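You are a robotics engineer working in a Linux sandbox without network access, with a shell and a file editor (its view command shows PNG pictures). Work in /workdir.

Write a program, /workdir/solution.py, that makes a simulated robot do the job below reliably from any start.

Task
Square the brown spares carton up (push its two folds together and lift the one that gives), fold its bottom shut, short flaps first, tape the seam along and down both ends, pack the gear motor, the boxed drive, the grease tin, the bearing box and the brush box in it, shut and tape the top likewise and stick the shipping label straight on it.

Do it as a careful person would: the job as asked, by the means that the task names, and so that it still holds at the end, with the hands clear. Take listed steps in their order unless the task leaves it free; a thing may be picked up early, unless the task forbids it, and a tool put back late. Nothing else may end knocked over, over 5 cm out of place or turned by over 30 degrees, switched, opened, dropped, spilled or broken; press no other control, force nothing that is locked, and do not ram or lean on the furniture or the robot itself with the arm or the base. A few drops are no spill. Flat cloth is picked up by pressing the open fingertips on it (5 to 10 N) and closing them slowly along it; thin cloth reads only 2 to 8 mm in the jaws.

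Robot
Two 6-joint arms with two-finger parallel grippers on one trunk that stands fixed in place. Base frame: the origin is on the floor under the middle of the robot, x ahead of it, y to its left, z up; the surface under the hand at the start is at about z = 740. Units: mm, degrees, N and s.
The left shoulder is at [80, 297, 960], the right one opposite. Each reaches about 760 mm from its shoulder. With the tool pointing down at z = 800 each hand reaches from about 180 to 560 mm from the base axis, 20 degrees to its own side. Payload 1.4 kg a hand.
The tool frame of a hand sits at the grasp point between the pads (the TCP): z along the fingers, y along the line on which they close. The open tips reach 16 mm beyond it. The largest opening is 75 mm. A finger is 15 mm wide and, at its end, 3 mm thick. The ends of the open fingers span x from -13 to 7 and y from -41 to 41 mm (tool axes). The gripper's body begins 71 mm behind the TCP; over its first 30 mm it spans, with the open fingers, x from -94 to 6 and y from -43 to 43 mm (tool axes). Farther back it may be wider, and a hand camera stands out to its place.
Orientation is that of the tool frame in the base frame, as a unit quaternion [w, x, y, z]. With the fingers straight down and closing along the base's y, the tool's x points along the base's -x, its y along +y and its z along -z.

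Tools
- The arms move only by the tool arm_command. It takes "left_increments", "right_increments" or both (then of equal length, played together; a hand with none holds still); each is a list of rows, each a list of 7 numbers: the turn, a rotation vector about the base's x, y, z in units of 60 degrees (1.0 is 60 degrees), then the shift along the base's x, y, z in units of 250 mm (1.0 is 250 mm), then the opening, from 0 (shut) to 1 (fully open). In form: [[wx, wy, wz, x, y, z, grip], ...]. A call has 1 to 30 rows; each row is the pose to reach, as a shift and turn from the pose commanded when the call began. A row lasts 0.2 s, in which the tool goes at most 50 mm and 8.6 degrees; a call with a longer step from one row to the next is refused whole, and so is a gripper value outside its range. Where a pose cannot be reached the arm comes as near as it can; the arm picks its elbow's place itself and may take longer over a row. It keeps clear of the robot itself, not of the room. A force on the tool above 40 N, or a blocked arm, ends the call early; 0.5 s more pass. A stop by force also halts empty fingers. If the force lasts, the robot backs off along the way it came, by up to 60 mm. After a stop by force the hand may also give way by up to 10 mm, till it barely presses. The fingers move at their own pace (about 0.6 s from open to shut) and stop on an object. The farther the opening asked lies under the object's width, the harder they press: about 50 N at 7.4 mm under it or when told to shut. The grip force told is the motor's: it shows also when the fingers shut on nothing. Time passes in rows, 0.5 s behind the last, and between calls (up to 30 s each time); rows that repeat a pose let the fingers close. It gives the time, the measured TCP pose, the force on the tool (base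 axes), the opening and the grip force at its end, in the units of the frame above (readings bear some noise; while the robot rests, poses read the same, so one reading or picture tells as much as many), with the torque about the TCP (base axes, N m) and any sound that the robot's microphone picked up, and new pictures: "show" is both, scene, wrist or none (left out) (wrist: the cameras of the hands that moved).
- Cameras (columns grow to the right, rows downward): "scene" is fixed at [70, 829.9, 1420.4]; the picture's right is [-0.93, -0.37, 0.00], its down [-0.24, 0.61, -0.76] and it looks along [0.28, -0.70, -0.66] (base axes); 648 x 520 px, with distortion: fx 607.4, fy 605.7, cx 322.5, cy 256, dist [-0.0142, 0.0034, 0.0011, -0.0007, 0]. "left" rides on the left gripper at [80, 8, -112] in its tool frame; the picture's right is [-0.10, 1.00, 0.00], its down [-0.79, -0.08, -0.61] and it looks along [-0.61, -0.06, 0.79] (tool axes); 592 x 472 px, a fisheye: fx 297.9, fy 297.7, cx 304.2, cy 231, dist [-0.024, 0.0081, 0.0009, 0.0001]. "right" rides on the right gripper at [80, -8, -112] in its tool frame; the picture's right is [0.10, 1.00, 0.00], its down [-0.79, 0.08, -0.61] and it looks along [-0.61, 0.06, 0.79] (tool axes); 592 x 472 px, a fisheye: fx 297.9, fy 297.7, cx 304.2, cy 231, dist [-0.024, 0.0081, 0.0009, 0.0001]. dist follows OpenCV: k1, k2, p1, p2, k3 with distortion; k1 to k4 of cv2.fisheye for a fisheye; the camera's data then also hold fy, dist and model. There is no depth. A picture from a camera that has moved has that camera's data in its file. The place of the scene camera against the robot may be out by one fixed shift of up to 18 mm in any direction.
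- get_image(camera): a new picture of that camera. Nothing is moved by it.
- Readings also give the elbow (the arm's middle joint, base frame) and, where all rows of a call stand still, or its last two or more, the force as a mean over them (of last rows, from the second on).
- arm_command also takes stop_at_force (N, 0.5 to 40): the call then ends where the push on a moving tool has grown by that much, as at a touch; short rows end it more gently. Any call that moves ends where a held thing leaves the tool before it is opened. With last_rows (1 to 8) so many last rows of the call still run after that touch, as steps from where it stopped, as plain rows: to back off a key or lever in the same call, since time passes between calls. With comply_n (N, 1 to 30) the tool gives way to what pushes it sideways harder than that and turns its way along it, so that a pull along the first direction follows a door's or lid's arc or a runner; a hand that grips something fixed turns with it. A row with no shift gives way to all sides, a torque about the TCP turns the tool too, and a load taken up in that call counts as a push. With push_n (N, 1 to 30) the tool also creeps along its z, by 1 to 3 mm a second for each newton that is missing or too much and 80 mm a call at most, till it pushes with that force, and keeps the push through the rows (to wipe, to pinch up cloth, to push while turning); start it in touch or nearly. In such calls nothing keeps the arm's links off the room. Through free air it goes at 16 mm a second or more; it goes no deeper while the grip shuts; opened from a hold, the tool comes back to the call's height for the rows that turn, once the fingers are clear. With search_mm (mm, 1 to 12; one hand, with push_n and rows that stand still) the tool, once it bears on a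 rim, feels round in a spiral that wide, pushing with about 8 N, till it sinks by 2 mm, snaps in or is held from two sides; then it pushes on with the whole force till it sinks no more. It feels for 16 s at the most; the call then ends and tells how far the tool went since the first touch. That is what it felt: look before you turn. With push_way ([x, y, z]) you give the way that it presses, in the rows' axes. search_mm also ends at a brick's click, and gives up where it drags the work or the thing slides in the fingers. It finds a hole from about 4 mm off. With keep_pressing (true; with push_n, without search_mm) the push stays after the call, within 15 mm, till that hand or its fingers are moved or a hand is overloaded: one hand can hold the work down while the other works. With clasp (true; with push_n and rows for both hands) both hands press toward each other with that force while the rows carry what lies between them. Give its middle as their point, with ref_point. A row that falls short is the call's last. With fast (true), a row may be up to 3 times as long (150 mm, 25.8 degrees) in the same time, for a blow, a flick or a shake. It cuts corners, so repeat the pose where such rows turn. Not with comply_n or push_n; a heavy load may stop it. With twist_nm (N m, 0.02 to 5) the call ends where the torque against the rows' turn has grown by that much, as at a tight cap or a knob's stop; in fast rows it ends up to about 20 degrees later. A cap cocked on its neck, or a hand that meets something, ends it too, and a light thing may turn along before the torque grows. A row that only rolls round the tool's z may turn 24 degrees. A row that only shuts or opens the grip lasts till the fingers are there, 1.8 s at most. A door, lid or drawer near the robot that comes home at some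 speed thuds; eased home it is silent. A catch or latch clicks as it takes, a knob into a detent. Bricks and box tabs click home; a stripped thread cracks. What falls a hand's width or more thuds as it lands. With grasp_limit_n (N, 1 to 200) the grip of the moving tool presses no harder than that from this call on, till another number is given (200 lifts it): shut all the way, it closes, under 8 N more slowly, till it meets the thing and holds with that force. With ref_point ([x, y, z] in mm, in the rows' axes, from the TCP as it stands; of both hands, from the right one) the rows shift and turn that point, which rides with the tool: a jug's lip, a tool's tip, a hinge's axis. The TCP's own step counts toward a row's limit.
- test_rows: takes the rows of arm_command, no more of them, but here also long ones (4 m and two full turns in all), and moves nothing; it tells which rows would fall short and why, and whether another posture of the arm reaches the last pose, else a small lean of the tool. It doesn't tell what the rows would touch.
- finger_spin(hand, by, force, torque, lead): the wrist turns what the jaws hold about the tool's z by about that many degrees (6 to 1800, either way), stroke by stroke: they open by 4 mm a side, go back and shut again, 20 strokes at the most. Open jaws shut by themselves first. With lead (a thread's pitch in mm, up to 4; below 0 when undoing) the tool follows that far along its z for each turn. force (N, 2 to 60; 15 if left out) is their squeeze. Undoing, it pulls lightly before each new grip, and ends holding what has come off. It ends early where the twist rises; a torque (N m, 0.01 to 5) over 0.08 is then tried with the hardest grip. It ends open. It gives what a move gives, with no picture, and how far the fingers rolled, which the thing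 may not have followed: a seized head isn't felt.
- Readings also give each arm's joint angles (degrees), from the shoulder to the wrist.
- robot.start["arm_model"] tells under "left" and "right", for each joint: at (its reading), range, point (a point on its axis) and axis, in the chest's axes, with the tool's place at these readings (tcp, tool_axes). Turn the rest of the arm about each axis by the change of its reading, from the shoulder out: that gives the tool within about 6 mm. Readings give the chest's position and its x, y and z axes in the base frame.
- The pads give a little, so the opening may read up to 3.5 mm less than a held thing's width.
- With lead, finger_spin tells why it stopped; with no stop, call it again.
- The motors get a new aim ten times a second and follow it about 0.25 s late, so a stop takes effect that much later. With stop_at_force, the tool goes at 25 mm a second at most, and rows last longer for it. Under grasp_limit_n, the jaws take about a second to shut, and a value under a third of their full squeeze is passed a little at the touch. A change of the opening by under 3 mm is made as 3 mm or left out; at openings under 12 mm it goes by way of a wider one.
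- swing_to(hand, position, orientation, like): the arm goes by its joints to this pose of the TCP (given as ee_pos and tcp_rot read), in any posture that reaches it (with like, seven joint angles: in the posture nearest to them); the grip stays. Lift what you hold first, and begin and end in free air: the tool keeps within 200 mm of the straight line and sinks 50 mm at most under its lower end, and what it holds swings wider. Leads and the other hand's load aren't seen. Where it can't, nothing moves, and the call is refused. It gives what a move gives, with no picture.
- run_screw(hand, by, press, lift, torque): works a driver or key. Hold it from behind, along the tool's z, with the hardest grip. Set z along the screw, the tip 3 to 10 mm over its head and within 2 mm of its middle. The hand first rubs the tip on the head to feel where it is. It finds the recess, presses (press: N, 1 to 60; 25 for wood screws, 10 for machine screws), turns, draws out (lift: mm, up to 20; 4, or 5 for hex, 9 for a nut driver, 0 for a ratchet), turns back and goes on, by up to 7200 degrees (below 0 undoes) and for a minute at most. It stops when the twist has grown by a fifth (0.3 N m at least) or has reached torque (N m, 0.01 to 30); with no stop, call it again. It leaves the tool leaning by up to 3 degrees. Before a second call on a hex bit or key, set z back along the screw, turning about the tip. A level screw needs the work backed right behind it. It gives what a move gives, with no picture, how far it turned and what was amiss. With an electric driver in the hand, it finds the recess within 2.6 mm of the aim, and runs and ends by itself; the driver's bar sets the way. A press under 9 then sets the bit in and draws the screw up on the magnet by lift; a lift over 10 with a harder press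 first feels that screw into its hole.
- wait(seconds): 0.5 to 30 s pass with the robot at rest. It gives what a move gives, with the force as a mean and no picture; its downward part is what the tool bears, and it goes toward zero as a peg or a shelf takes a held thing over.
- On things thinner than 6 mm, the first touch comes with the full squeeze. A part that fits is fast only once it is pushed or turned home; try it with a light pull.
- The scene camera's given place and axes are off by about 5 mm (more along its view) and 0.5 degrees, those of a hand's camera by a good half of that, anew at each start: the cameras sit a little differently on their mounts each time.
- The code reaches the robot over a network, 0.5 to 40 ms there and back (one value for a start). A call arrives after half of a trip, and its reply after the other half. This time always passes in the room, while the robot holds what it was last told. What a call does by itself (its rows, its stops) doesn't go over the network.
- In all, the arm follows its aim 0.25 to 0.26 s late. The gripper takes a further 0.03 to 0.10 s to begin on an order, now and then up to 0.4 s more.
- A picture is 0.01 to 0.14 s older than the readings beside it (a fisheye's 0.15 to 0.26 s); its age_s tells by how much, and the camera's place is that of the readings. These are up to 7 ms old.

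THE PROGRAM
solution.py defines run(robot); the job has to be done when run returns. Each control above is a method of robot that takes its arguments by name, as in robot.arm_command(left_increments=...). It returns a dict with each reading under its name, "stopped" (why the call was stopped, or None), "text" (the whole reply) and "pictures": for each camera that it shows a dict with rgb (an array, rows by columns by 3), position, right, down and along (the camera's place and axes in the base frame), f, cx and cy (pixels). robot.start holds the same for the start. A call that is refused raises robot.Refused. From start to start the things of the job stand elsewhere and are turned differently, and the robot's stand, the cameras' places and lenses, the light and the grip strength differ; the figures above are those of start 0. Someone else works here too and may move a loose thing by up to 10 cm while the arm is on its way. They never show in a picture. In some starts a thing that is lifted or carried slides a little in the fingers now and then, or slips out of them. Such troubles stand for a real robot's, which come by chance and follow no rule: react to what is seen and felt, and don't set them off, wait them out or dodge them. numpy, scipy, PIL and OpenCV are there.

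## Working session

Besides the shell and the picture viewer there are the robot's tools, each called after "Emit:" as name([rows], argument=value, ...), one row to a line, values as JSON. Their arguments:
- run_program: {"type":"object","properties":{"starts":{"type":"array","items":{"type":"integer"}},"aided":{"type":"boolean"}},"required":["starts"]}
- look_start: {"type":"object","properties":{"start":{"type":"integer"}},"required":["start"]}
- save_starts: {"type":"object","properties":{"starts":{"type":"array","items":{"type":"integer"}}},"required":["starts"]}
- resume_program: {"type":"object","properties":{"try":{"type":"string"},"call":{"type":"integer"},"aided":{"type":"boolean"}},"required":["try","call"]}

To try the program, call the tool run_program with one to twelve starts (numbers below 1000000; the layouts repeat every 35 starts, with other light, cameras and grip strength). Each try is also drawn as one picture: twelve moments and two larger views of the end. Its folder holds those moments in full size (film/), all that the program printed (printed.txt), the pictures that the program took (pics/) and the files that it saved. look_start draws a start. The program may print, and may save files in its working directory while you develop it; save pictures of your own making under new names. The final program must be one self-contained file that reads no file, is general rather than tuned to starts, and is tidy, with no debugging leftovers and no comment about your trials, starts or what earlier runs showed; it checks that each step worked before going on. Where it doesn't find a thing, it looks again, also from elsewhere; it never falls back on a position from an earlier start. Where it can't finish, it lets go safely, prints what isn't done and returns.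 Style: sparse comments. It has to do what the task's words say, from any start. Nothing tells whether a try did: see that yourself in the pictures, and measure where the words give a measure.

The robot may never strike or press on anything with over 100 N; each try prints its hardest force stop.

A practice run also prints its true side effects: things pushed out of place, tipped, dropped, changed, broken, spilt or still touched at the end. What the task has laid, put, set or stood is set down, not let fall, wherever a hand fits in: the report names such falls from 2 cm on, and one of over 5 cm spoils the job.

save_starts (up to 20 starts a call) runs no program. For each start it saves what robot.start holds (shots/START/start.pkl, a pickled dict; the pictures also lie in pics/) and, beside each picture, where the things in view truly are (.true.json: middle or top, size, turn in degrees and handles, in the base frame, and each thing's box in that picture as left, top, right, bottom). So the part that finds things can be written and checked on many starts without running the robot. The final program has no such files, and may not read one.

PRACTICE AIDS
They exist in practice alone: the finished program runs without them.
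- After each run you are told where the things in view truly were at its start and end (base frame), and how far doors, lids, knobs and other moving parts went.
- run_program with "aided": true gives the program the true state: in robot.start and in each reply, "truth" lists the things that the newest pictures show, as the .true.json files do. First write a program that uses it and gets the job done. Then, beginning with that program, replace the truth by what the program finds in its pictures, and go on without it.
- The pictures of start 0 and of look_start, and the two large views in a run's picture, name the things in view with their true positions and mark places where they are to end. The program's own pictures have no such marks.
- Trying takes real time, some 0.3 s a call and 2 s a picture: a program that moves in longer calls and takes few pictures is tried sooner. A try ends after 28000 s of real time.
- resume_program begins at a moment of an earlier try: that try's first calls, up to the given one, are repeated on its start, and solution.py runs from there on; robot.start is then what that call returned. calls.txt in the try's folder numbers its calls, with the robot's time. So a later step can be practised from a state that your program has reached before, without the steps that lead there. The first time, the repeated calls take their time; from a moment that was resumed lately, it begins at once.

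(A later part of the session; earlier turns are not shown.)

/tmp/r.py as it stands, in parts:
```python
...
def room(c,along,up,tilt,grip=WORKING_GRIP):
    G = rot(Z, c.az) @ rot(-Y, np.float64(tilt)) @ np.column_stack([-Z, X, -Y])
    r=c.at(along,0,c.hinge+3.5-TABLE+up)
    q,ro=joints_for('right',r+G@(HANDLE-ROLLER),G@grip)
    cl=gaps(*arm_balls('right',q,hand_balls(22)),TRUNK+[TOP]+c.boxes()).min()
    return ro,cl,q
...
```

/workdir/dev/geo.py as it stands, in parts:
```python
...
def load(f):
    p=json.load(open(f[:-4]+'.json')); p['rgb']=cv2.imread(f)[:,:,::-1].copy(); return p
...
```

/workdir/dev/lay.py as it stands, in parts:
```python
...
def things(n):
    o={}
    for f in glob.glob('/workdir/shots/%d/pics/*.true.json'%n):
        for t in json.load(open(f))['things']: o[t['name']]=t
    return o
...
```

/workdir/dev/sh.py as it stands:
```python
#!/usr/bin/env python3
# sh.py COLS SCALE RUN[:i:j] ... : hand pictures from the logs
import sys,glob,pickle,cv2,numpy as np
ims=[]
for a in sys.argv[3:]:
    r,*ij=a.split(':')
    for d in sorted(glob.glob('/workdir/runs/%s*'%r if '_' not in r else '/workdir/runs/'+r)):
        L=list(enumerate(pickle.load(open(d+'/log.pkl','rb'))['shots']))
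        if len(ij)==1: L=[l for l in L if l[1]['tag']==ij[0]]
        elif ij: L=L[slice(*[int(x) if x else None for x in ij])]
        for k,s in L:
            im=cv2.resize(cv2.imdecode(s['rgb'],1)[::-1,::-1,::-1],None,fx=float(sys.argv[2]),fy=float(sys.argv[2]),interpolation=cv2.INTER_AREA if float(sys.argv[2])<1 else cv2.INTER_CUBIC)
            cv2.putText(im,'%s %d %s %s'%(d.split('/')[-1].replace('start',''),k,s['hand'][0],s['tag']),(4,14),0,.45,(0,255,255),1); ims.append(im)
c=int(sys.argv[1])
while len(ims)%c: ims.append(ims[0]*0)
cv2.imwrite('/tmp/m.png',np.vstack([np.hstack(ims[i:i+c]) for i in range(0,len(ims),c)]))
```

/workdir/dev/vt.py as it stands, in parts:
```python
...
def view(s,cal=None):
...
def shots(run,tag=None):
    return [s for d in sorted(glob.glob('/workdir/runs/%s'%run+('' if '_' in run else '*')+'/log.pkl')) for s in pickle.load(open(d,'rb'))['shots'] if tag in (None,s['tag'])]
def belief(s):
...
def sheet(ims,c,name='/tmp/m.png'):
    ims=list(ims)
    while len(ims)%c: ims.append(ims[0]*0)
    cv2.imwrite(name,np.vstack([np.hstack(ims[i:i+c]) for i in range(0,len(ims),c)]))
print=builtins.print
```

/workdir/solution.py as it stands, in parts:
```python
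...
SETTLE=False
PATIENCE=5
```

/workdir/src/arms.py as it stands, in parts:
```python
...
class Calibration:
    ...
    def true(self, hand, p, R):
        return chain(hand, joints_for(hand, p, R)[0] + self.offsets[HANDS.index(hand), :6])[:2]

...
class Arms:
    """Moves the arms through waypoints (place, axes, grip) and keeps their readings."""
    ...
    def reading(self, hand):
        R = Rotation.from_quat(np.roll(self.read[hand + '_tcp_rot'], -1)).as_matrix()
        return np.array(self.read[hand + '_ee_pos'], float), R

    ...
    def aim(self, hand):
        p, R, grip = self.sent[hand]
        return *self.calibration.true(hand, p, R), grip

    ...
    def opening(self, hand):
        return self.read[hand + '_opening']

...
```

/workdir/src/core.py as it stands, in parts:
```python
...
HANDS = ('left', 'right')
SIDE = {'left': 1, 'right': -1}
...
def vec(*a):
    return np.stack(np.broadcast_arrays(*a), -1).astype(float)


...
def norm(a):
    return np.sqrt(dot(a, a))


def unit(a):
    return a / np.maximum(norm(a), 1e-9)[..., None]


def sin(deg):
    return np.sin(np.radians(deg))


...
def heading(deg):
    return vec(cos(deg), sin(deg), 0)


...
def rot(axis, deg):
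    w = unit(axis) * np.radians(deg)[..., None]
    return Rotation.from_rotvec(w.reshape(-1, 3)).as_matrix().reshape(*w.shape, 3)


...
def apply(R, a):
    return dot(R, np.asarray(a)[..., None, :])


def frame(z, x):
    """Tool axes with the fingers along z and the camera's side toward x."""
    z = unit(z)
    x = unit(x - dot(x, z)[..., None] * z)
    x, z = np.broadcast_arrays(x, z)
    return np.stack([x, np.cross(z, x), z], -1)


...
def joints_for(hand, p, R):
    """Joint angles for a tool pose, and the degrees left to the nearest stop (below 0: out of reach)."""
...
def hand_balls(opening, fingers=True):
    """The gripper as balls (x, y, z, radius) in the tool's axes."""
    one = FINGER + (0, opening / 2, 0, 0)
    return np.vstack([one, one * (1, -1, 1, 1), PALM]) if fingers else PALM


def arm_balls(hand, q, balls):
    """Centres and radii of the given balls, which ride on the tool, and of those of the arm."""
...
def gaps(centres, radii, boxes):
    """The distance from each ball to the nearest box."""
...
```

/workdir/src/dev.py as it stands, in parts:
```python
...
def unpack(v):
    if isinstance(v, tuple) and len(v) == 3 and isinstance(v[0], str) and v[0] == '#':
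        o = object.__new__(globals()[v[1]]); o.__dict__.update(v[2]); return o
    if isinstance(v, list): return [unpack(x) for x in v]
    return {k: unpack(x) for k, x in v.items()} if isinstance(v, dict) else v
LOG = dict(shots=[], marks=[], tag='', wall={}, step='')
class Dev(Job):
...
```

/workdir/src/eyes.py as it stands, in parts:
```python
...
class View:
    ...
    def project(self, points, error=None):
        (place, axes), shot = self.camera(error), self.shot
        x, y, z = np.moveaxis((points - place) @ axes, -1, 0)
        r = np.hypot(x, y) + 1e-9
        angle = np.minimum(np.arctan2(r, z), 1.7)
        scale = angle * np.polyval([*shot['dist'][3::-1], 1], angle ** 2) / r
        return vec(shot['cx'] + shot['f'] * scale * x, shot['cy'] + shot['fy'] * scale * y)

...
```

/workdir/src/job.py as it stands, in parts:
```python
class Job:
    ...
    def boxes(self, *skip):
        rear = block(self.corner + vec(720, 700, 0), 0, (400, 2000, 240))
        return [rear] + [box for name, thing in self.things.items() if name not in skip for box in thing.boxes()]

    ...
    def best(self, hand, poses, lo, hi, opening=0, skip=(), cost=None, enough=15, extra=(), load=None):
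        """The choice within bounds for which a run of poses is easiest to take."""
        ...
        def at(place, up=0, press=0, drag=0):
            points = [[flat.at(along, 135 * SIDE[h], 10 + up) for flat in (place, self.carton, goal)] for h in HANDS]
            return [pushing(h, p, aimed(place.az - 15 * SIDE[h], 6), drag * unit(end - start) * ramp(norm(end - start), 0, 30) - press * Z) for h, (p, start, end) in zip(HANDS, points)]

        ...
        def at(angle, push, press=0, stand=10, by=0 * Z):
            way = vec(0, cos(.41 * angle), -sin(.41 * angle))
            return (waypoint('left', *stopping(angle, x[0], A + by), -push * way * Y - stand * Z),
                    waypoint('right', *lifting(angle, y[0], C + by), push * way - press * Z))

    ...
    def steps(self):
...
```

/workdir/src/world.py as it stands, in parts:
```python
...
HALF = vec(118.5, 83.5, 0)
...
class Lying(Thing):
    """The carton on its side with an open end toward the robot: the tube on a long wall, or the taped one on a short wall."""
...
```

```bash
cd /workdir/runs; echo == 24; sed -n '/^\[10\]/,$p' 108_start24/log.txt | grep -v "trail\|lifted\|down\|spot" | cut -c1-230 | head -50; echo == 28;  sed -n '/^\[2\]/,$p' 108_start28/log.txt | cut -c1-230 | head -30
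```

```text
== 24
[10] spread the short flaps t=373
  turn 13.8 right 35.1
    fit carton 0.92;  seen moved [-7.  2.] 0 cart(1,7,1) sh-1 [-1.  0. -2. -3.] | c[445.  -4. 792.] az88 tip180 lean0 w[90.8] lb=90
  bend [25. -0.] 21.2
  bend [25. -0.] 22.3
  ~ splayed c[450.  -8. 793.] az89 tip179 lean-1 w[90.8] lb=89 lt=-73 rb=89 rt=-72 l[-0.  2.  2.] r[ 3. -3.  2.]
    fit carton 0.93;  seen moved [ 4. -1.] 0 cart(1,10,1) sh-1 [-36.  -1. -36.  -1.] | c[449.  -7. 792.] az89 tip180 lean-0 w[90.8] lt=-35 rb=89 rt=-35
[11] pack the gear motor t=410
  plan right -3.3 [  6.2  17.4  11.    7.1 960. ] [-2.3  0.  -6.6  1.7  1.8 -3.1 -9.2 -0.1  0.1 24.1  7.9  0. ]
    fit carton 0.89;  seen moved [ 3. -0.] 0 cart(4,9,2) sh-1 [-36.  -0. -37.  -3.] | c[449.  -8. 792.] az89 tip180 lean0 w[90.8] lb=89 lt=-35 rt=-35
     gear motor [ 22. -41.  27.] 179.0 plan [ 35. -56.] {'tilt': 0}
[12] pack the boxed drive t=443
  plan left -3.7 [ 8.5 18.4 11.6  7.8 14.5] [ -5.9  -0.   -7.3   1.1  -6.1  -3.7   9.8   0.   -0.1  31.8 -10.6   0. ]
    fit carton 0.94;  seen moved [-0. -5.] 0 cart(4,12,2) sh-0 [-57.  -1. -37.  -3.] | c[449. -15. 792.] az88 tip180 lean-0 w[90.8] lt=-60 rb=89 rt=-34
     boxed drive [29. 63. 23.] -7.0 plan [31. 59.] {'tilt': 0}
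[13] pack the grease tin t=473
  plan right -33.4 [-17.4   9.8   6.5   6.8   4.9] [-25.   -0.9   4.7   1.6  -1.5  13.2   7.    0.1  -0.   30.7  22.5   1.3]
  relay 3.3 [353.    0.5 -20.5]
  plan right -8.7 [35.9 11.6  6.6 16.5  5. ] [-12.1  -0.    4.2   3.6  -1.5   3.2   7.4   0.1   0.2  35.   23.9   4.1]
    fit carton 0.89;  seen moved [ 2. -3.] 0 cart(6,9,2) sh-1 [-63.  -1. -37.  -1.] | c[448. -15. 792.] az88 tip180 lean0 w[90.8] lb=89 lt=-60 rt=-34
     grease tin [-29. -58.  27.] -134.0 plan [-32. -70.] {'tilt': 0}
[14] pack the bearing box t=531
  plan left -9.2 [35.4 16.3  6.2 14.3  4.7] [ -7.9  -0.7   0.8   3.4  -0.1   9.2  -7.9   0.2  -0.4  26.  -12.4   0.3]
    fit carton 0.93;  seen moved [-1.  4.] 0 cart(5,13,2) sh-1 [-60.  -1. -36.  -3.] | c[449. -15. 792.] az88 tip180 lean-0 w[90.8] lt=-60 rb=89 rt=-34
     bearing box [-32.  64.  21.] 179.0 plan [-35.  75.] {'tilt': 0}
[15] pack the brush box t=563
  plan left -30.3 [-20.1   5.1  11.1  29.5   5. ] [-13.   -0.3   2.5  -1.9   0.5  13.2  -6.8   0.1  -0.   22.3 -14.5   0. ]
  relay 8.2 [353.2   1.2   0.4]
  plan left -4.5 [47.8 19.1 11.2 31.7  5. ] [ 18.1   0.    4.2   0.1   1.6  -5.7  -5.7   0.1   0.2  22.3 -17.7   5.2]
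    fit carton 0.96;  seen moved [ 1. -1.] 0 cart(7,12,2) sh-1 [-61.  -1. -36.  -3.] | c[449. -15. 792.] az88 tip180 lean-0 w[90.8] lt=-60 rb=89 rt=-34
     brush box [-26.   3.  15.] -1.0 plan [-30.   0.] {'tilt': 0}
[16] fold the short top flaps t=613
  fork [24.1  1.8  1.9] 13.0
  ~ over c[452. -37. 792.] az88 tip180 lean0 w[90.7] bb=90 lb=89 lt=-81 rb=89 rt=121 l[-7. 25. -7.] r[ 11. -14.  -2.]
    fit carton 0.94;  seen moved [  1. -17.] -2 cart(5,12,2) sh-0 [-62.  -2.  74.  -0.] | c[451. -32. 792.] az87 tip180 lean-0 w[90.7] lt=-60 rb=89 rt=73
  fork [29.5  0.3  0.3] 12.8
  ~ over c[449. -52. 792.] az87 tip180 lean-0 w[90.7] fb=90 lb=89 lt=-83 rb=89 rt=118 l[-5. 18. -3.] r[-0. -3.  2.]
    fit carton 0.94;  seen moved [ -2. -15.] -1 cart(5,12,2) sh-0 [-62.  -2.  93.   0.] | c[449. -48. 792.] az86 tip180 lean-0 w[90.7] lt=-60 rb=89 rt=73
  fork [29.6  0.4  0.4] 12.8
  ~ over c[449. -67. 792.] az87 tip180 lean-0 w[90.7] lb=89 lt=-83 rb=89 rt=118 l[-2. 20. -5.] r[ 5. -1.  7.]
    fit carton 0.96;  seen moved [ -1. -15.] -1 cart(6,12,1) sh-1 [-62.  -2.  74.  -0.] | c[448. -63. 792.] az86 tip180 lean-0 w[90.7] lt=-60 rb=89 rt=73
  turn 14.6 right 2.8
    fit carton 0.95;  seen moved [ -2. -10.] -3 cart(4,10,1) sh-0 [-62.   0.  74.  -1.] | c[447. -19. 792.] az86 tip180 lean0 w[90.7] lb=89 lt=-60 rt=73
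  fork [28.9  0.2  0.3] 12.8
  ~ over c[447. -42. 792.] az86 tip180 lean-0 w[90.7] lb=89 lt=-81 rb=89 rt=118 l[ 3. 20. -1.] r[4. 2. 3.]
    fit carton 0.97;  seen moved [  1. -15.] 0 cart(6,14,2) sh-1 [-62.  -0.  74.  -0.] | c[447. -38. 792.] az85 tip180 lean-0 w[90.7] lt=-60 rb=89 rt=73
  fork [29.3  0.5  0.4] 12.8
  ~ over c[446. -58. 792.] az85 tip180 lean0 w[90.7] fb=90 lb=89 lt=-82 rb=89 rt=118 l[-1. 19. -3.] r[4. 2. 3.]
    fit carton 0.95;  seen moved [ -1. -13.] -1 cart(6,14,2) sh-0 [-62.  -0.  74.  -0.] | c[446. -51. 792.] az84 tip180 lean-0 w[90.7] lt=-59 rb=89 rt=73
  fork [29.3  0.5  0.4] 12.8
== 28
[2] square the carton t=30
  slide [465.6 -37.7  -0.4   7.9  -5.6   8.1  -7. ] -5.1 from [524.1  58.6] 1.7
    fit flat carton 0.89;  seen moved [9. 4.] 0 flat(-2,14,2) sh0 [] | c[531.  52. 732.] az34 tip70 lean56 w[2.0] 
  dragged [array([-37.6, 137.4,  13.7]), array([ -35.1, -131.7,   13.6])]
    fit flat carton 0.90;  seen moved [13. 12.] 1 flat(-3,14,2) sh0 [] | c[478. -37. 732.] az32 tip70 lean56 w[2.0] 
    fit flat carton 0.89;  seen moved [ 4. -0.] 0 flat(1,14,2) sh0 [] | c[478. -37. 732.] az32 tip70 lean56 w[2.0] 
  dragged [array([-35.1, 142.4,  12.9]), array([ -29.5, -127.9,   14.3])]
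    fit flat carton 0.90;  seen moved [11. 11.] 1 flat(-4,15,1) sh0 [] | c[477. -38. 732.] az32 tip70 lean56 w[2.0] 
    fit flat carton 0.88;  seen moved [ 4. -0.] 0 flat(0,14,2) sh0 [] | c[477. -38. 732.] az32 tip70 lean56 w[2.0] 
  dragged [array([-36. , 142.4,  12.3]), array([ -32. , -127.5,   14.1])]
    fit flat carton 0.90;  seen moved [10. 11.] 1 flat(-3,16,2) sh0 [] | c[476. -38. 732.] az32 tip70 lean56 w[2.0] 
  square [ 8. -5.] 35.4 [ 8. -5.] 15.7
    fit flat carton 0.82;  seen moved [2. 1.] 0 flat(-1,16,3) sh0 [] | c[482. -48. 738.] az-39 tip105 lean67 w[2.0] 
  opened 8 387.2 24.6
  ~ shifted c[479.   6. 825.] az-15 tip90 lean90 w[90.9]  l[-3.  9. -2.] r[10.  5. 40.]
   >> 90 stopped in row 10 (right hand): the force on the tool passed its limit at 40 N (the readings are from after the stop); the commanded pose is now the measured one
AGAIN t=90 square the carton stopped in row 10 (right hand): the force on the tool passed its limit at 40 N (the readings are from after th ['square:1159', 'move:356']
    fit tube 0.95;  seen moved [-3. -3.] 1 tube(-1,14,2) sh-1 [] | c[476. -17. 824.] az4 tip90 lean90 w[88.7] 
[3] stand the carton up t=99
  stand {'left': (array([60., -0.]), np.float64(-9.839414439214554)), 'right': (array([60.,  0.]), np.float64(-9.890966494683692))}
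    fit carton 0.13;  UNSEEN moved [0. 0.] 0 cart(131,-85,-28) sh0 [0. 0. 0. 0.] | c[334.  86. 964.] az95 tip50 lean25 w[91.7] bb=-2
    fit carton 0.20;  UNSEEN moved [0. 0.] 0 cart(83,-121,-30) sh0 [0. 0. 0. 0.] | c[ 382.  121. 1076.] az21 tip94 lean25 w[98.8] 
    fit carton 0.10;  UNSEEN moved [0. 0.] 0 cart(87,-172,-9) sh0 [0. 0. 0. 0.] | c[378. 173. 978.] az69 tip55 lean36 w[98.8] 
AGAIN t=140 stand the carton up the carton is not as it should be ['stand_up:1194', 'release:1206', 'see_carton:1026']
    fit carton 0.06;  UNSEEN moved [0. 0.] 0 cart(171,-160,-22) sh0 [0. 0. 0. 0.] | c[294. 161. 876.] az74 tip67 lean59 w[66.7] 
    fit carton 0.18;  UNSEEN moved [0. 0.] 0 cart(172,-160,-21) sh0 [0. 0. 0. 0.] | c[293. 160. 873.] az75 tip66 lean58 w[66.7] 
    fit carton 0.09;  UNSEEN moved [0. 0.] 0 cart(172,-157,-22) sh0 [0. 0. 0. 0.] | c[293. 158. 871.] az79 tip65 lean58 w[66.7] 
AGAIN t=164 stand the carton up the carton is not as it should be ['look_again:1833', 'see_carton:1026']
    fit carton 0.06;  UNSEEN moved [0. 0.] 0 cart(169,-157,-23) sh0 [0. 0. 0. 0.] | c[296. 158. 874.] az76 tip68 lean60 w[66.7] 
    fit carton 0.22;  UNSEEN moved [0. 0.] 0 cart(171,-160,-21) sh0 [0. 0. 0. 0.] | c[294. 160. 873.] az75 tip66 lean58 w[66.7] 
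```

```bash
cd /workdir/runs; for s in 15 16 17 18 19 22 24 25 26 27 28 29; do echo "= $s $(grep corner 108_start$s/log.txt | cut -c1-24)"; grep "~ shifted\|~ over" 108_start$s/log.txt | head -2 | cut -c1-130;  sed -n '/^\[3\]/,/^\[4\]/p' 108_start$s/log.txt | sed -n 2,3p | cut -c1-200; done; cd ..; dev/sh.py 4 .6 108_start28:-26:-14
```

```text
= 15   corner [ 236. -692.] f
  ~ shifted c[402.  20. 825.] az4 tip90 lean89 w[88.5]  l[-6.  9. -2.] r[10.  4. 31.]
  ~ over c[397.  66. 786.] az-4 tip86 lean71 w[135.0]  l[-1.  1. -1.] r[10. 20. 40.]
  stand {'left': (array([45.8,  0. ]), np.float64(13.860575473187023)), 'right': (array([39. , -0.1]), np.float64(7.028530125659472))}
    fit carton 0.87;  seen moved [ 1. -1.] 0 cart(-7,-2,1) sh-6 [-2.  1. -2. -1.] | c[393.   0. 871.] az89 tip0 lean0 w[83.5] 
= 16   corner [ 248. -640.] f
  ~ shifted c[403.  12. 825.] az-0 tip90 lean89 w[89.4]  l[-2.  7. -3.] r[ 9.  4. 30.]
  ~ over c[404.  52. 794.] az7 tip93 lean67 w[135.0]  l[-1.  0. -0.] r[10. 15. 39.]
  stand {'left': (array([44.4,  0. ]), np.float64(12.601832272114024)), 'right': (array([40.2,  0.2]), np.float64(8.517655109559094))}
    fit carton 0.89;  seen moved [-5.  5.] 0 cart(-2,4,2) sh-4 [-1.  1. -2.  0.] | c[382.   1. 871.] az89 tip0 lean0 w[85.6] 
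= 17   corner [ 188. -640.] f
  ~ shifted c[396.   2. 825.] az-5 tip90 lean89 w[89.5]  l[-1.  7. -2.] r[ 8.  4. 29.]
  ~ over c[397.  48. 786.] az-12 tip87 lean71 w[135.0]  l[-1.  2. -2.] r[12. 18. 39.]
  stand {'left': (array([42. , -0.1]), np.float64(10.394064564711584)), 'right': (array([42.2,  0.1]), np.float64(10.66606636607617))}
    fit carton 0.84;  seen moved [2. 6.] 0 cart(2,8,1) sh0 [-1.  1. -2. -1.] | c[384.  -2. 871.] az89 tip0 lean0 w[90.4] 
= 18   corner [ 308. -588.] f
  ~ shifted c[430.  18. 825.] az2 tip90 lean90 w[91.2]  l[-3.  8. -3.] r[10.  5. 34.]
  ~ over c[426.  55. 786.] az-6 tip86 lean71 w[135.0]  l[-1.  1.  1.] r[ 8.  8. 42.]
  stand {'left': (array([50.,  0.]), np.float64(9.646792886758732)), 'right': (array([47.9, -0.1]), np.float64(5.184011846167493))}
    fit carton 0.88;  seen moved [-0. 10.] 0 cart(1,16,2) sh-2 [-1.  1. -3. -1.] | c[412.   6. 871.] az88 tip0 lean0 w[87.2] 
= 19   corner [ 236. -608.] f
  ~ shifted c[401.  31. 825.] az-4 tip90 lean89 w[89.3]  l[-3.  8. -4.] r[ 9.  5. 30.]
  ~ over c[395.  65. 786.] az-3 tip86 lean71 w[135.0]  l[-1. -2. -0.] r[10.  9. 36.]
  stand {'left': (array([44.9,  0.1]), np.float64(13.952125966612186)), 'right': (array([39.7, -0.3]), np.float64(7.6448610934388626))}
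    fit carton 0.87;  seen moved [-5.  1.] 0 cart(0,-6,1) sh-5 [-1.  1. -2. -1.] | c[379.  12. 871.] az90 tip0 lean0 w[84.2] 
= 22   corner [ 348. -536.] f
  ~ shifted c[464.  60. 825.] az-21 tip90 lean90 w[90.8]  l[-3.  9. -3.] r[11.  6. 41.]
  ~ over c[460.  94. 792.] az3 tip90 lean68 w[135.0]  l[-1. -0.  1.] r[ 9. 12. 48.]
  stand {'left': (array([60., -0.]), np.float64(0.5540360470813575)), 'right': (array([60. , 36.3]), np.float64(-0.053677267149202734))}
    fit carton 0.90;  seen moved [ 1. -1.] 0 cart(0,0,0) sh-3 [-2.  0. -3. -2.] | c[454.  65. 871.] az90 tip0 lean0 w[87.1] 
= 24   corner [ 348. -740.] f
  ~ shifted c[469. -18. 825.] az-6 tip90 lean90 w[90.5]  l[-4. 10. -2.] r[11.  5. 36.]
  ~ over c[467.  13. 786.] az-11 tip86 lean71 w[135.0]  l[ 1. -1. -1.] r[11.  5. 42.]
  stand {'left': (array([60.,  0.]), np.float64(2.5252395579375744)), 'right': (array([59.6, -0. ]), np.float64(1.7229032740172965))}
    fit carton 0.89;  seen moved [1. 2.] 0 cart(1,10,2) sh-3 [-1.  1. -2. -1.] | c[454.  -7. 871.] az88 tip0 lean0 w[86.7] 
= 25   corner [ 188. -736.] f
  ~ shifted c[384. -25. 824.] az6 tip90 lean89 w[89.2]  l[-3.  7. -3.] r[ 9.  4. 27.]
  ~ over c[386.  18. 786.] az-13 tip86 lean71 w[135.0]  l[-1. -0. -2.] r[11. 14. 36.]
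  stand {'left': (array([44.7,  0.1]), np.float64(12.998837610109035)), 'right': (array([39.8, -0.1]), np.float64(8.06781764192985))}
    fit carton 0.86;  seen moved [-4.  8.] 0 cart(2,6,1) sh-3 [ 0.  1. -2. -1.] | c[379.   1. 871.] az89 tip0 lean0 w[86.5] 
= 26   corner [ 344. -548.] f
  ~ shifted c[456.  56. 825.] az2 tip90 lean89 w[89.6]  l[-2.  9. -3.] r[10.  6. 37.]
  ~ over c[452.  97. 786.] az-7 tip86 lean71 w[135.0]  l[-0. -0. -0.] r[12. 14. 45.]
  stand {'left': (array([59.2,  0. ]), np.float64(2.970564383436539)), 'right': (array([60. , 16.3]), np.float64(1.423704963529211))}
    fit carton 0.87;  seen moved [-6. -1.] 0 cart(-5,-7,-1) sh-3 [-1.  2. -2. -1.] | c[448.  66. 871.] az91 tip0 lean0 w[87.0] 
= 27   corner [ 216. -580.] f
  ~ shifted c[397.  35. 826.] az-17 tip90 lean90 w[91.6]  l[-2.  6. -2.] r[ 9. 10. 33.]
  ~ over c[396.  77. 786.] az-10 tip86 lean71 w[135.0]  l[-1. -2.  0.] r[10. 17. 42.]
  stand {'left': (array([38.5, -0.2]), np.float64(12.621932640928478)), 'right': (array([41.2, -0.1]), np.float64(12.42920365780612))}
    fit carton 0.87;  seen moved [2. 1.] 0 cart(-3,13,3) sh-3 [-1.  2. -2. -2.] | c[372.  14. 871.] az87 tip0 lean0 w[87.4] 
= 28   corner [ 360. -632.] f
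  ~ shifted c[479.   6. 825.] az-15 tip90 lean90 w[90.9]  l[-3.  9. -2.] r[10.  5. 40.]
  stand {'left': (array([60., -0.]), np.float64(-9.839414439214554)), 'right': (array([60.,  0.]), np.float64(-9.890966494683692))}
    fit carton 0.13;  UNSEEN moved [0. 0.] 0 cart(131,-85,-28) sh0 [0. 0. 0. 0.] | c[334.  86. 964.] az95 tip50 lean25 w[91.7] bb=-2
= 29   corner [ 252. -592.] f
  ~ shifted c[403.  20. 825.] az-3 tip90 lean89 w[90.1]  l[-2.  6. -2.] r[ 7.  5. 29.]
  ~ over c[399.  53. 786.] az-8 tip86 lean71 w[135.0]  l[-1. -1.  0.] r[ 8.  5. 37.]
  stand {'left': (array([40.5,  0. ]), np.float64(11.972556066704996)), 'right': (array([42., -0.]), np.float64(10.42757233632858))}
    fit carton 0.87;  seen moved [0. 6.] -1 cart(-5,12,3) sh-5 [-1.  1. -1. -0.] | c[385.  10. 871.] az86 tip0 lean0 w[84.4] 
```

View /workdir/runs/108_start28/film.png

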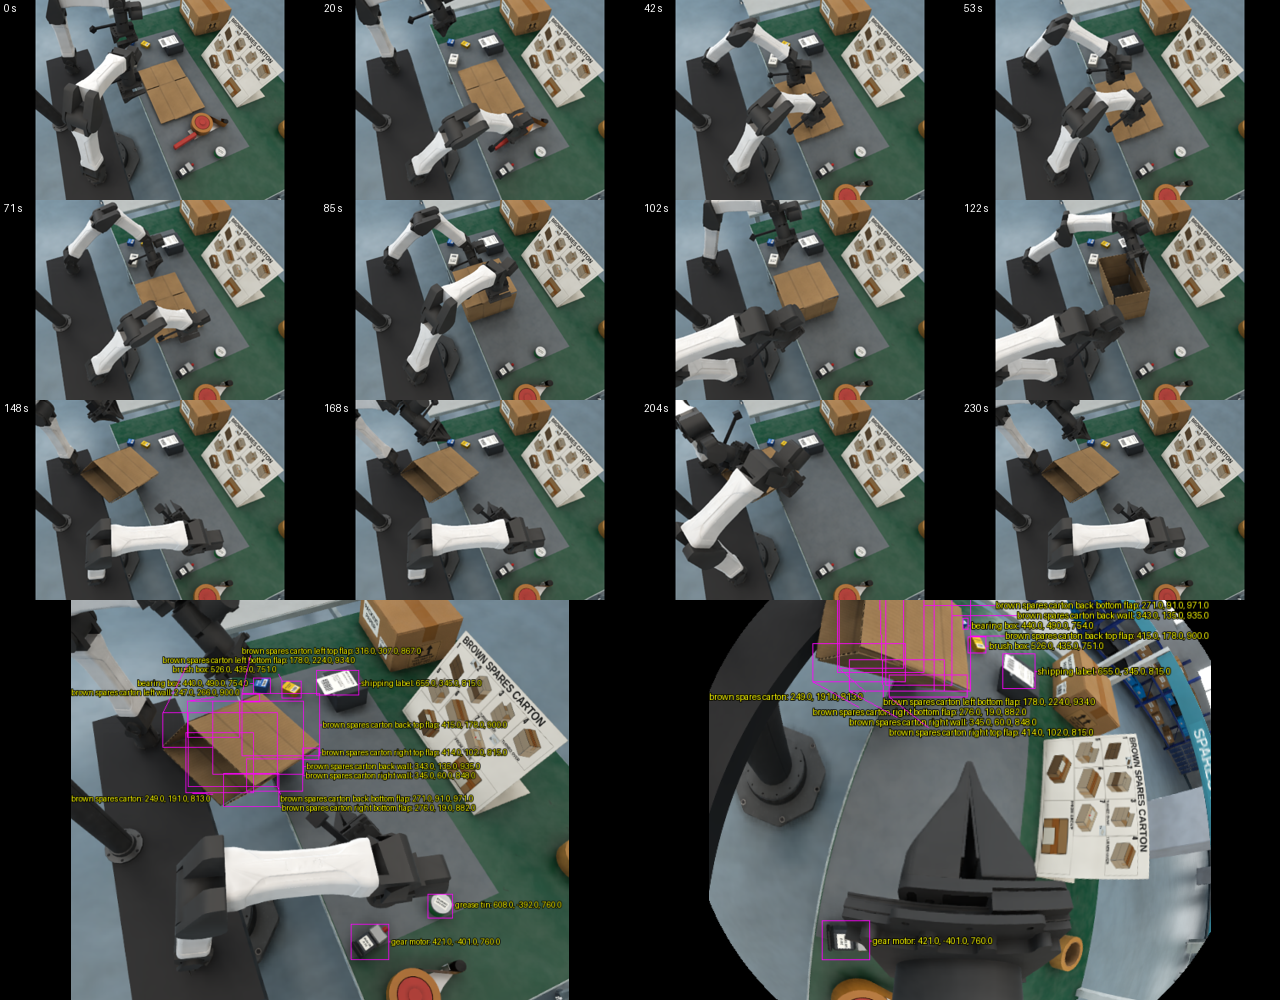

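```bash
cd /workdir; cat > /tmp/a.py <<'E'
exec(open('/workdir/dev/vt.py').read())
def run(tube,place,hand,x):
    pivots = tube.at(131), place - HALF[1] * X
    tilt, share, lift, bend, depth = np.array([(0, 0, 0, 32, -32), (0, 0, 0, 32, 18), (15, 0, 0, 17, 18), (31, 0, 0, 0, 18), (31, 0, 25, 0, 18),
                                                   (50, .5, 25, 0, 18), (70, 1, 25, 0, 18), (70, 1, 0, 0, 18), (80, 1, 0, 0, 18), (90, 1, 0, 0, 18),
                                                   (90, 1, 0, 0, -28)], float).T[..., None]
    def poses(x, s):
        A = rot(Z, tube.az * (1 - share[:, 0])) @ rot(Y, tilt[:, 0])
        F = A @ rot(Y, bend[:, 0])
        aside = s * (x[:, 1:] + (18 - depth.T) * sin(x[:, :1]))
        p = pivots[0] + share * (pivots[1] - pivots[0]) + lift * Z + apply(A, vec(-262, aside, 165))
        return p + depth * F[..., 0], F @ rot(Z, -s * x[:, :1]) @ frame(X, s * Y)
    p,R=poses(np.array([x],float),SIDE[hand]); q,room=joints_for(hand,p[0],R[0])
    for a,b,c in zip(p[0],q,room): print(a.round(),b.round(),c.round())
run(Lying('tube',(476,-3),4),vec(465,0,740),'left',(60,0))
print()
run(Lying('tube',(476,-3),4),vec(465,0,740),'left',(45,50))
E
python3 /tmp/a.py; sed -n '/^\[3\]/,/^\[4\]/p' runs/108_start28/log.txt | head -3 | cut -c1-150
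```

```text
[315.  29. 922.] [ 47.  -1. 165. -58.  78. -65.] 10.0
[361. -11. 895.] [ 46.  18. 152. -64.  77. -65.] 23.0
[412.  -7. 958.] [ 39.   9. 140. -42.  70. -67.] 35.0
[ 483.   -3. 1007.] [ 31.  12. 122. -27.  63. -70.] 48.0
[ 483.   -3. 1032.] [ 31.   9. 119. -21.  63. -70.] 47.0
[ 464.    2. 1058.] [ 29.   7. 105.   6.  55. -61.] 40.0
[ 453.    0. 1051.] [ 27.  14.  90.  26.  46. -54.] 33.0
[ 453.    0. 1026.] [ 27.  15.  95.  21.  46. -54.] 36.0
[ 502.    0. 1009.] [ 23.  31.  73.  36.  40. -54.] 24.0
[546.   0. 984.] [ 20.  54.  37.  58.  36. -54.] 7.0
[ 546.   40. 1030.] [ 16.  60.  14.  81.  34. -60.] -10.0

[312.  71. 922.] [ 51. -14. 166. -40.  95. -64.] 9.0
[357.  39. 895.] [ 48.   8. 157. -52.  92. -65.] 18.0
[409.  42. 958.] [ 40.  -0. 143. -31.  84. -68.] 32.0
[ 479.   47. 1007.] [ 31.   5. 126. -18.  77. -72.] 46.0
[ 479.   47. 1032.] [ 31.   2. 122. -12.  77. -72.] 46.0
[ 462.   52. 1058.] [ 29.   3. 103.  20.  68. -65.] 39.0
[ 453.   50. 1051.] [ 26.  14.  83.  45.  58. -61.] 29.0
[ 453.   50. 1026.] [ 26.  13.  89.  40.  58. -61.] 32.0
[ 502.   50. 1009.] [ 21.  33.  62.  57.  52. -63.] 19.0
[546.  50. 984.] [ 19.  63.  14.  86.  48. -65.] -16.0
[ 546.   83. 1030.] [ 15.  58.  14.  94.  47. -69.] -31.0
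[3] stand the carton up t=99
  stand {'left': (array([60., -0.]), np.float64(-9.839414439214554)), 'right': (array([60.,  0.]), np.float64(-9.890966494683692))}
    fit carton 0.13;  UNSEEN moved [0. 0.] 0 cart(131,-85,-28) sh0 [0. 0. 0. 0.] | c[334.  86. 964.] az95 tip50 lean25 w[91.7] bb=-2
```

View /workdir/runs/108_start28/film/07_122s.png

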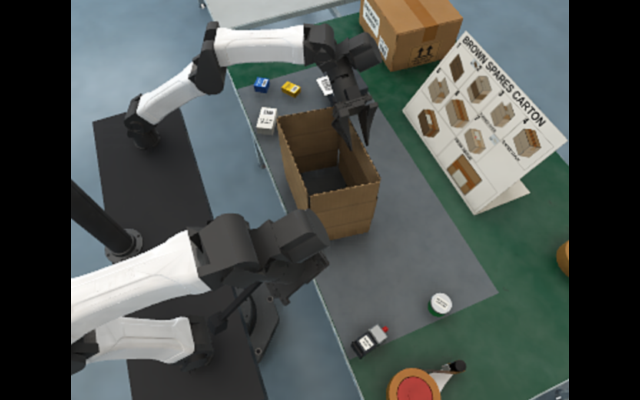

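```bash
cd /workdir; cat > dev/replay.py <<'E'
# replay.py RUN STEP [N]: plays steps from a run's mark on an ideal robot with the present code; prints the least clearance of each move
exec(open('/workdir/dev/vt.py').read())
run,step=sys.argv[1],int(sys.argv[2]); count=int(sys.argv[3]) if len(sys.argv)>3 else 1
L=pickle.load(open(glob.glob('/workdir/runs/'+run)[0]+'/log.pkl','rb'))
_,state,sent,cal=pickle.loads([m for m in L['marks'] if m[0]==step][0][2])
WATCH=SETTLE=False; PATIENCE=2
class R:
    Refused=RuntimeError
    start={'time_s':0,'stopped':None}
    def put(s):
        for h in HANDS:
            p,Q,g=sent[h]; q=Rotation.from_matrix(Q).as_quat(); s.start.update({h+'_ee_pos':p,h+'_tcp_rot':np.roll(q,1),h+'_opening':75*g})
    def wait(s,seconds): return s.start
r=R(); r.put()
job=Dev(r); job.__dict__.update(unpack(state)); job.arms.calibration.__dict__.update(cal); job.arms.sent=sent
def move(self,ways,speed=120,turn=35,hold=0,**o):
    rows=self.rows(ways,speed,turn); who=[f.f_code.co_name for f in (sys._getframe(1),sys._getframe(2),sys._getframe(3),sys._getframe(4))]
    for h,rr in rows.items():
        P,Q=(np.array([self.calibration.true(h,a[0],a[1])[i] for a in rr]) for i in (0,1)); q,room=joints_for(h,P,Q)
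        C,rad=arm_balls(h,q,hand_balls(75*rr[-1][2])); best=[]
        for name,t in job.things.items():
            for k,b in enumerate(t.boxes()):
                g=gaps(C,rad,[b]); i,j=np.unravel_index(g.argmin(),g.shape); best.append((round(g.min()),name[:6],k,'row %d/%d'%(i,len(rr)),'ball',int(j-len(rad))))
        print('    ',h[0],who[0 if who[0]!='follow' else 3],'to',P[-1].round(),'room',round(room.min()),sorted(best)[:2])
        sent[h]=self.sent[h]=rr[-1]
    r.put(); self.read.update(r.start)
    for h in rows: self.read[h+'_opening']=max(self.read[h+'_opening'],HELD[0])
HELD=[0]
Arms.move=move
def grip(self,hand,g,hold=2,**o):
    HELD[0]=0 if g else 21; self.move({hand:[(*self.aim(hand)[:2],g)]}); return self.opening(hand)
Arms.grip=grip
def pinch(self,*hands): self.arms.move({h:[(*self.arms.aim(h)[:2],0)] for h in hands})
Job.pinch=pinch
Dev.views=lambda s,*h:[]; Dev.update_carton=lambda s,v:True; Dev.spot=lambda s,*a:True; Dev.roller_miss=lambda s,r:np.zeros(3)
is_taped=lambda *a:'tape' in LOG['step']; is_labelled=lambda *a:True
for name,*st in job.steps()[step:step+count]:
    print(name); LOG['step']=name
    try: st[0]()
    except Failed as e: print('FAILED',e)
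E
python3 dev/replay.py 108_start24 12; cd runs;  echo == 25; sed -n '/^\[14\]/,$p' 108_start25/log.txt | cut -c1-200 | head -16; echo == 26;  sed -n '/^\[14\]/,$p' 108_start26/log.txt | cut -c1-200 | head -24
```

```text
pack the boxed drive
  plan left -3.7 [ 8.5 18.4 11.6  7.8 14.5] [ -5.9  -0.   -7.3   1.1  -6.1  -3.7   9.8   0.   -0.1  31.8 -10.6   0. ]
     r rest to [ 290. -290. 1040.] room 20 [(94, 'carton', 3, 'row 0/8', 'ball', -70), (121, 'carton', 5, 'row 1/8', 'ball', -70)]
     l carry to [474. 279. 845.] room 8 [(10, 'carton', 1, 'row 11/12', 'ball', -41), (57, 'boxed ', 0, 'row 11/12', 'ball', -56)]
     l carry to [472. 283. 802.] room 23 [(8, 'carton', 1, 'row 0/5', 'ball', -41), (18, 'boxed ', 0, 'row 4/5', 'ball', -56)]
  trail [0. 0. 0.] [ 0. -0.  0.]
     l carry to [470. 285. 770.] room 26 [(11, 'boxed ', 0, 'row 1/4', 'ball', -56), (29, 'carton', 1, 'row 0/4', 'ball', -41)]
  trail [0. 0. 0.] [-0.  0.  0.]
     l track to [470. 285. 770.] room 27 [(11, 'boxed ', 0, 'row 0/1', 'ball', -55), (40, 'carton', 1, 'row 0/1', 'ball', -13)]
     l grip to [470. 285. 770.] room 27 [(-17, 'boxed ', 0, 'row 0/1', 'ball', -70), (40, 'carton', 1, 'row 0/1', 'ball', -13)]
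     l carry to [470. 285. 865.] room 18 [(13, 'carton', 1, 'row 3/6', 'ball', -41), (62, 'carton', 0, 'row 0/6', 'ball', -41)]
  lifted 21 [-0.  0. -0.]
     l put to [485.  30. 978.] room 21 [(32, 'carton', 1, 'row 0/19', 'ball', -45), (62, 'carton', 7, 'row 18/19', 'ball', -55)]
     l put to [479.  54. 813.] room 18 [(29, 'carton', 7, 'row 11/12', 'ball', -26), (34, 'carton', 3, 'row 6/12', 'ball', -41)]
     l put to [478.  58. 783.] room 18 [(13, 'carton', 7, 'row 4/5', 'ball', -12), (15, 'carton', 1, 'row 4/5', 'ball', -21)]
  down [ 0. -0. -0.]
     l grip to [478.  58. 783.] room 18 [(-9, 'boxed ', 0, 'row 0/1', 'ball', -71), (13, 'carton', 7, 'row 0/1', 'ball', -12)]
     l put to [485.  30. 978.] room 18 [(-1, 'boxed ', 0, 'row 0/14', 'ball', -56), (24, 'carton', 1, 'row 0/14', 'ball', -21)]
     l look to [ 353.   63. 1021.] room 30 [(80, 'carton', 3, 'row 4/6', 'ball', -55), (83, 'carton', 7, 'row 0/6', 'ball', -70)]
     r look to [ 404.  -97. 1025.] room 19 [(93, 'carton', 3, 'row 5/6', 'ball', -55), (121, 'carton', 5, 'row 4/6', 'ball', -55)]
== 25
[14] pack the bearing box t=518
  plan left -19.4 [-3.9 17.9  7.6 23.1  4.9] [-25.    0.    2.2  -7.8   1.8  13.4  -7.8   0.1  -0.3  30.4 -17.4   5.3]
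  relay -5.2 [330.  40. -11.]
  spot moved [ 7. -2.] -3 bear(0,3,-1)
  trail [-0.3 -1.4 -1.9] [-0.4 -3.2 -7.4]
  spot moved [ 60. -24.] -1 bear(5,10,1)
AGAIN t=527 pack the bearing box the bearing box has moved ['placed:1866', 'pack:1805', 'carry:1786']
  plan left -23.7 [-7.1 25.6  5.7 20.8  4.9] [ -5.   -0.    0.8  -7.7   9.3  -3.2  -5.7   0.1  -0.2  29.7 -21.4   6.4]
  relay 1.4 [330.1  42.2  32.8]
    find bearing box 0.74 0.00 1.00;  spot moved [  1. -12.] -1 bear(6,-2,-1)
   >> 537 stopped in row 6 (left hand): the force on the tool passed its limit at 54 N (the readings are from after the stop); the commanded pose is now the measured one
AGAIN t=537 pack the bearing box stopped in row 6 (left hand): the force on the tool passed its limit at 54 N (the readings are from after the  ['placed:1866', 'pack:1805', 'carry:1787']
    fit carton 0.97;  seen moved [1. 1.] 0 cart(6,1,0) sh0 [-36.   0. -36.  -0.] | c[381.   1. 792.] az90 tip180 lean0 w[90.0] lb=89 lt=-35 rt=-35
     grease tin [-30. -67.  27.] -76.0 plan [-32. -72.] {'tilt': 0}
  spot moved [-2.  8.] -1 bear(4,6,-1)
  plan left -25.3 [-9.6 20.6  7.7 25.   3.6] [-10.3  -0.    2.8  -8.    2.3   1.6  -7.2   0.1  -0.3  23.4 -18.8   6.3]
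== 26
[14] pack the bearing box t=553
  plan left -9.8 [31.1 24.7  5.7 25.4  5. ] [-11.3  -0.    3.7  -5.6   1.5   3.3  -5.2   0.1  -0.3  29.6 -24.8   5.7]
  spot moved [ 7. -0.] 0 bear(6,-2,-1)
  trail [-0.8  0.2 -3.1] [ 0.7 -1.2 -2.7]
  spot moved [ 1. -4.] -1 bear(7,-7,-2)
  trail [-0.8  0.2 -3.1] [ 0.1 -2.1 -3.3]
  lifted 41.9 [-0.4 -1.7 -4.1]
   >> 575 stopped in row 19 (left hand): the held thing left the tool; the commanded pose is now the measured one
AGAIN t=575 pack the bearing box stopped in row 19 (left hand): the held thing left the tool; the commanded pose is now the measured one ['placed:1866', 'pack:1808', 'carry:1799']
  down [ 0.8 -0.1  2.7]
    fit carton 0.95;  seen moved [-2.  0.] 0 cart(0,-12,-2) sh1 [-36.  -1. -36.   0.] | c[451.  71. 792.] az92 tip180 lean-0 w[89.6] lb=89 lt=-35 rt=-35
     grease tin [-29. -80.  27.] 94.0 plan [-30. -78.] {'tilt': 0}
    find bearing box 0.24 0.00 0.00;  UNSPOTTED moved [0. 0.] 0 bear(-151,259,-9)
    find bearing box 0.83 0.06 0.00;  UNSPOTTED moved [0. 0.] 0 bear(-151,259,-9)
    find bearing box 0.26 0.00 0.00;  UNSPOTTED moved [0. 0.] 0 bear(-151,259,-9)
AGAIN t=602 pack the bearing box the bearing box is not to be found ['look_again:1837']
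    fit carton 0.94;  seen moved [1. 0.] 0 cart(1,-11,-2) sh0 [-36.  -1. -37.  -0.] | c[451.  71. 792.] az92 tip180 lean-0 w[89.6] lb=89 lt=-35 rt=-35
     grease tin [-29. -80.  27.] 94.0 plan [-28. -78.] {'tilt': 0}
    find bearing box 0.25 0.00 0.00;  UNSPOTTED moved [0. 0.] 0 bear(-151,259,-9)
    find bearing box 0.27 0.00 0.00;  UNSPOTTED moved [0. 0.] 0 bear(-151,259,-9)
    find bearing box 0.27 0.00 0.00;  UNSPOTTED moved [0. 0.] 0 bear(-151,259,-9)
AGAIN t=621 pack the bearing box the bearing box is not to be found ['look_again:1837']
    fit carton 0.93;  seen moved [-0.  1.] 0 cart(1,-10,-2) sh1 [-36.  -1. -37.  -0.] | c[451.  71. 792.] az92 tip180 lean-0 w[89.6] lb=89 lt=-35 rt=-35
     grease tin [-29. -80.  27.] 94.0 plan [-29. -78.] {'tilt': 0}
```

```bash
cd /workdir; python3 dev/replay.py 108_start18 13 | head -20
```

```text
pack the grease tin
  plan right -35.0 [-19.6  14.6   6.7   9.5   5. ] [-25.   -0.9   4.9   3.4  -1.5  14.2   7.1   0.2   0.1  28.4  22.7   0.1]
  relay 8.0 [330.1   4.9  -0. ]
     l rest to [ 290.  290. 1040.] room 20 [(89, 'carton', 3, 'row 0/9', 'ball', -55), (115, 'carton', 1, 'row 2/9', 'ball', -55)]
     r carry to [ 637. -326.  832.] room 22 [(47, 'grease', 0, 'row 12/13', 'ball', -55), (83, 'tape g', 2, 'row 12/13', 'ball', -21)]
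     r carry to [ 665. -323.  799.] room 20 [(10, 'grease', 0, 'row 4/5', 'ball', -70), (68, 'tape g', 2, 'row 4/5', 'ball', -21)]
  trail [-0. -0.  0.] [-0. -0.  0.]
     r carry to [ 685. -321.  774.] room 14 [(5, 'grease', 0, 'row 2/4', 'ball', -67), (67, 'tape g', 2, 'row 1/4', 'ball', -21)]
  trail [-0. -0.  0.] [ 0. -0.  0.]
     r track to [ 685. -321.  774.] room 14 [(6, 'grease', 0, 'row 0/1', 'ball', -64), (69, 'tape g', 2, 'row 0/1', 'ball', -21)]
     r grip to [ 685. -321.  774.] room 14 [(-22, 'grease', 0, 'row 0/1', 'ball', -55), (69, 'tape g', 2, 'row 0/1', 'ball', -21)]
     r carry to [ 685. -321.  869.] room 9 [(72, 'tape g', 2, 'row 0/6', 'ball', -21), (124, 'tape g', 1, 'row 0/6', 'ball', -21)]
  lifted 21 [ 0.  0. -0.]
     r put to [ 379. -272.  869.] room 18 [(83, 'carton', 5, 'row 7/8', 'ball', -26), (130, 'carton', 3, 'row 7/8', 'ball', -26)]
     r put to [ 379. -272.  804.] room 24 [(75, 'carton', 5, 'row 4/5', 'ball', -34), (127, 'carton', 2, 'row 4/5', 'ball', -26)]
     r put to [ 379. -272.  774.] room 22 [(73, 'carton', 5, 'row 2/5', 'ball', -38), (121, 'tape g', 1, 'row 4/5', 'ball', -33)]
  down [ 0.  0. -0.]
     r grip to [ 379. -272.  774.] room 22 [(-12, 'grease', 0, 'row 0/1', 'ball', -67), (74, 'carton', 5, 'row 0/1', 'ball', -38)]
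     r put to [ 379. -272.  869.] room 23 [(-7, 'grease', 0, 'row 0/6', 'ball', -70), (73, 'carton', 5, 'row 0/6', 'ball', -38)]
  plan right -8.8 [36.9 16.5  6.8  9.7  5. ] [-15.5  -0.2   4.8  -1.9  -1.5   5.2   7.2   0.1   0.   27.4  24.3   4.4]
```

View /workdir/runs/108_start27/film.png

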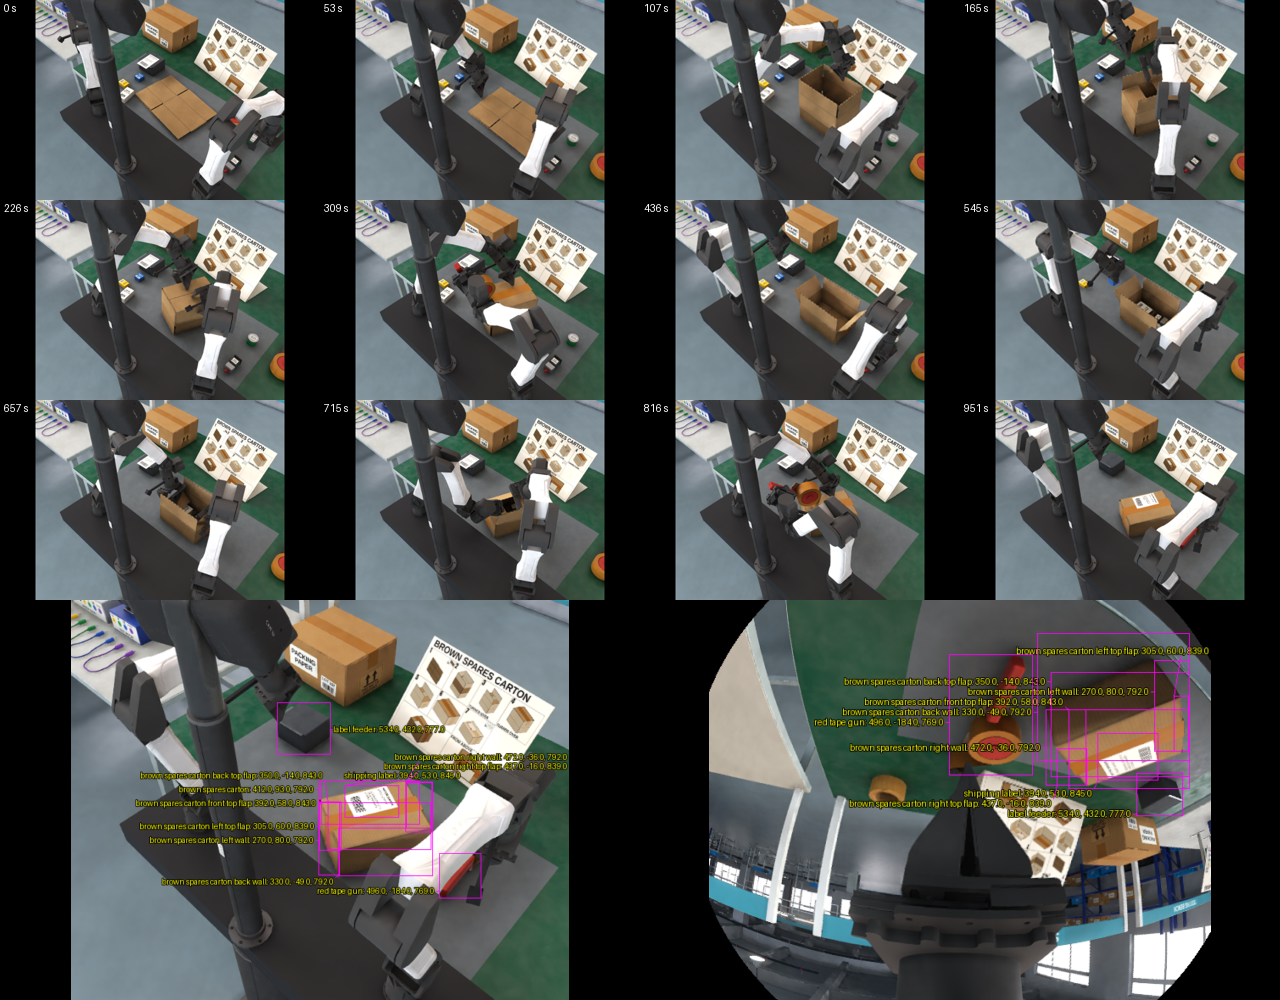

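```bash
cd /workdir; cat > /tmp/p.py <<'E'
exec(open('/workdir/dev/vt.py').read())
best=[]
for d in sorted(glob.glob('runs/108_*/log.pkl')):
    for k,s in enumerate(pickle.load(open(d,'rb'))['shots']):
        for t in s['truth'] or []:
            if t['name']=='leaflet':
                c=np.array(t['centre']); v=c-s['position']; cs=unit(v)@s['axes'][:,2]
                best.append((norm(v)/max(cs,.1)**2,d,k,t,s))
best.sort(key=lambda b:b[0]); print(len(best),[(round(b[0]),b[1][5:16],b[2]) for b in best[:12]]); print(best[0][3])
ims=[]
for b in best[:2]:
    v=view(b[4]); t=b[3]; c=np.array(t['centre']); u=heading(t['yaw']); w=unit(Z+.35*heading(t['yaw']+90))
    a,e=np.meshgrid(np.arange(-190,190,.4),np.arange(150,-150,-.4))
    ims.append(np.uint8(cv2.remap(v.shot['rgb'],np.float32(v.project(c+a[...,None]*u+e[...,None]*w)),None,cv2.INTER_CUBIC))[...,::-1])
sheet(ims,2)
E
python3 /tmp/p.py
```

```text
35 [(573, '108_start17', 88), (582, '108_start16', 64), (588, '108_start16', 63), (738, '108_start29', 82), (741, '108_start29', 83), (748, '108_start16', 80), (750, '108_start17', 82), (750, '108_start17', 74), (752, '108_start16', 79), (755, '108_start17', 81), (799, '108_start15', 83), (800, '108_start15', 90)]
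{'name': 'leaflet', 'centre': [779.0, 0.0, 873.0], 'size': [420.0, 193.0, 265.0], 'yaw': -90.0, 'tilt': 0, 'foot_top_z': [740.0, 1005.0]}
```

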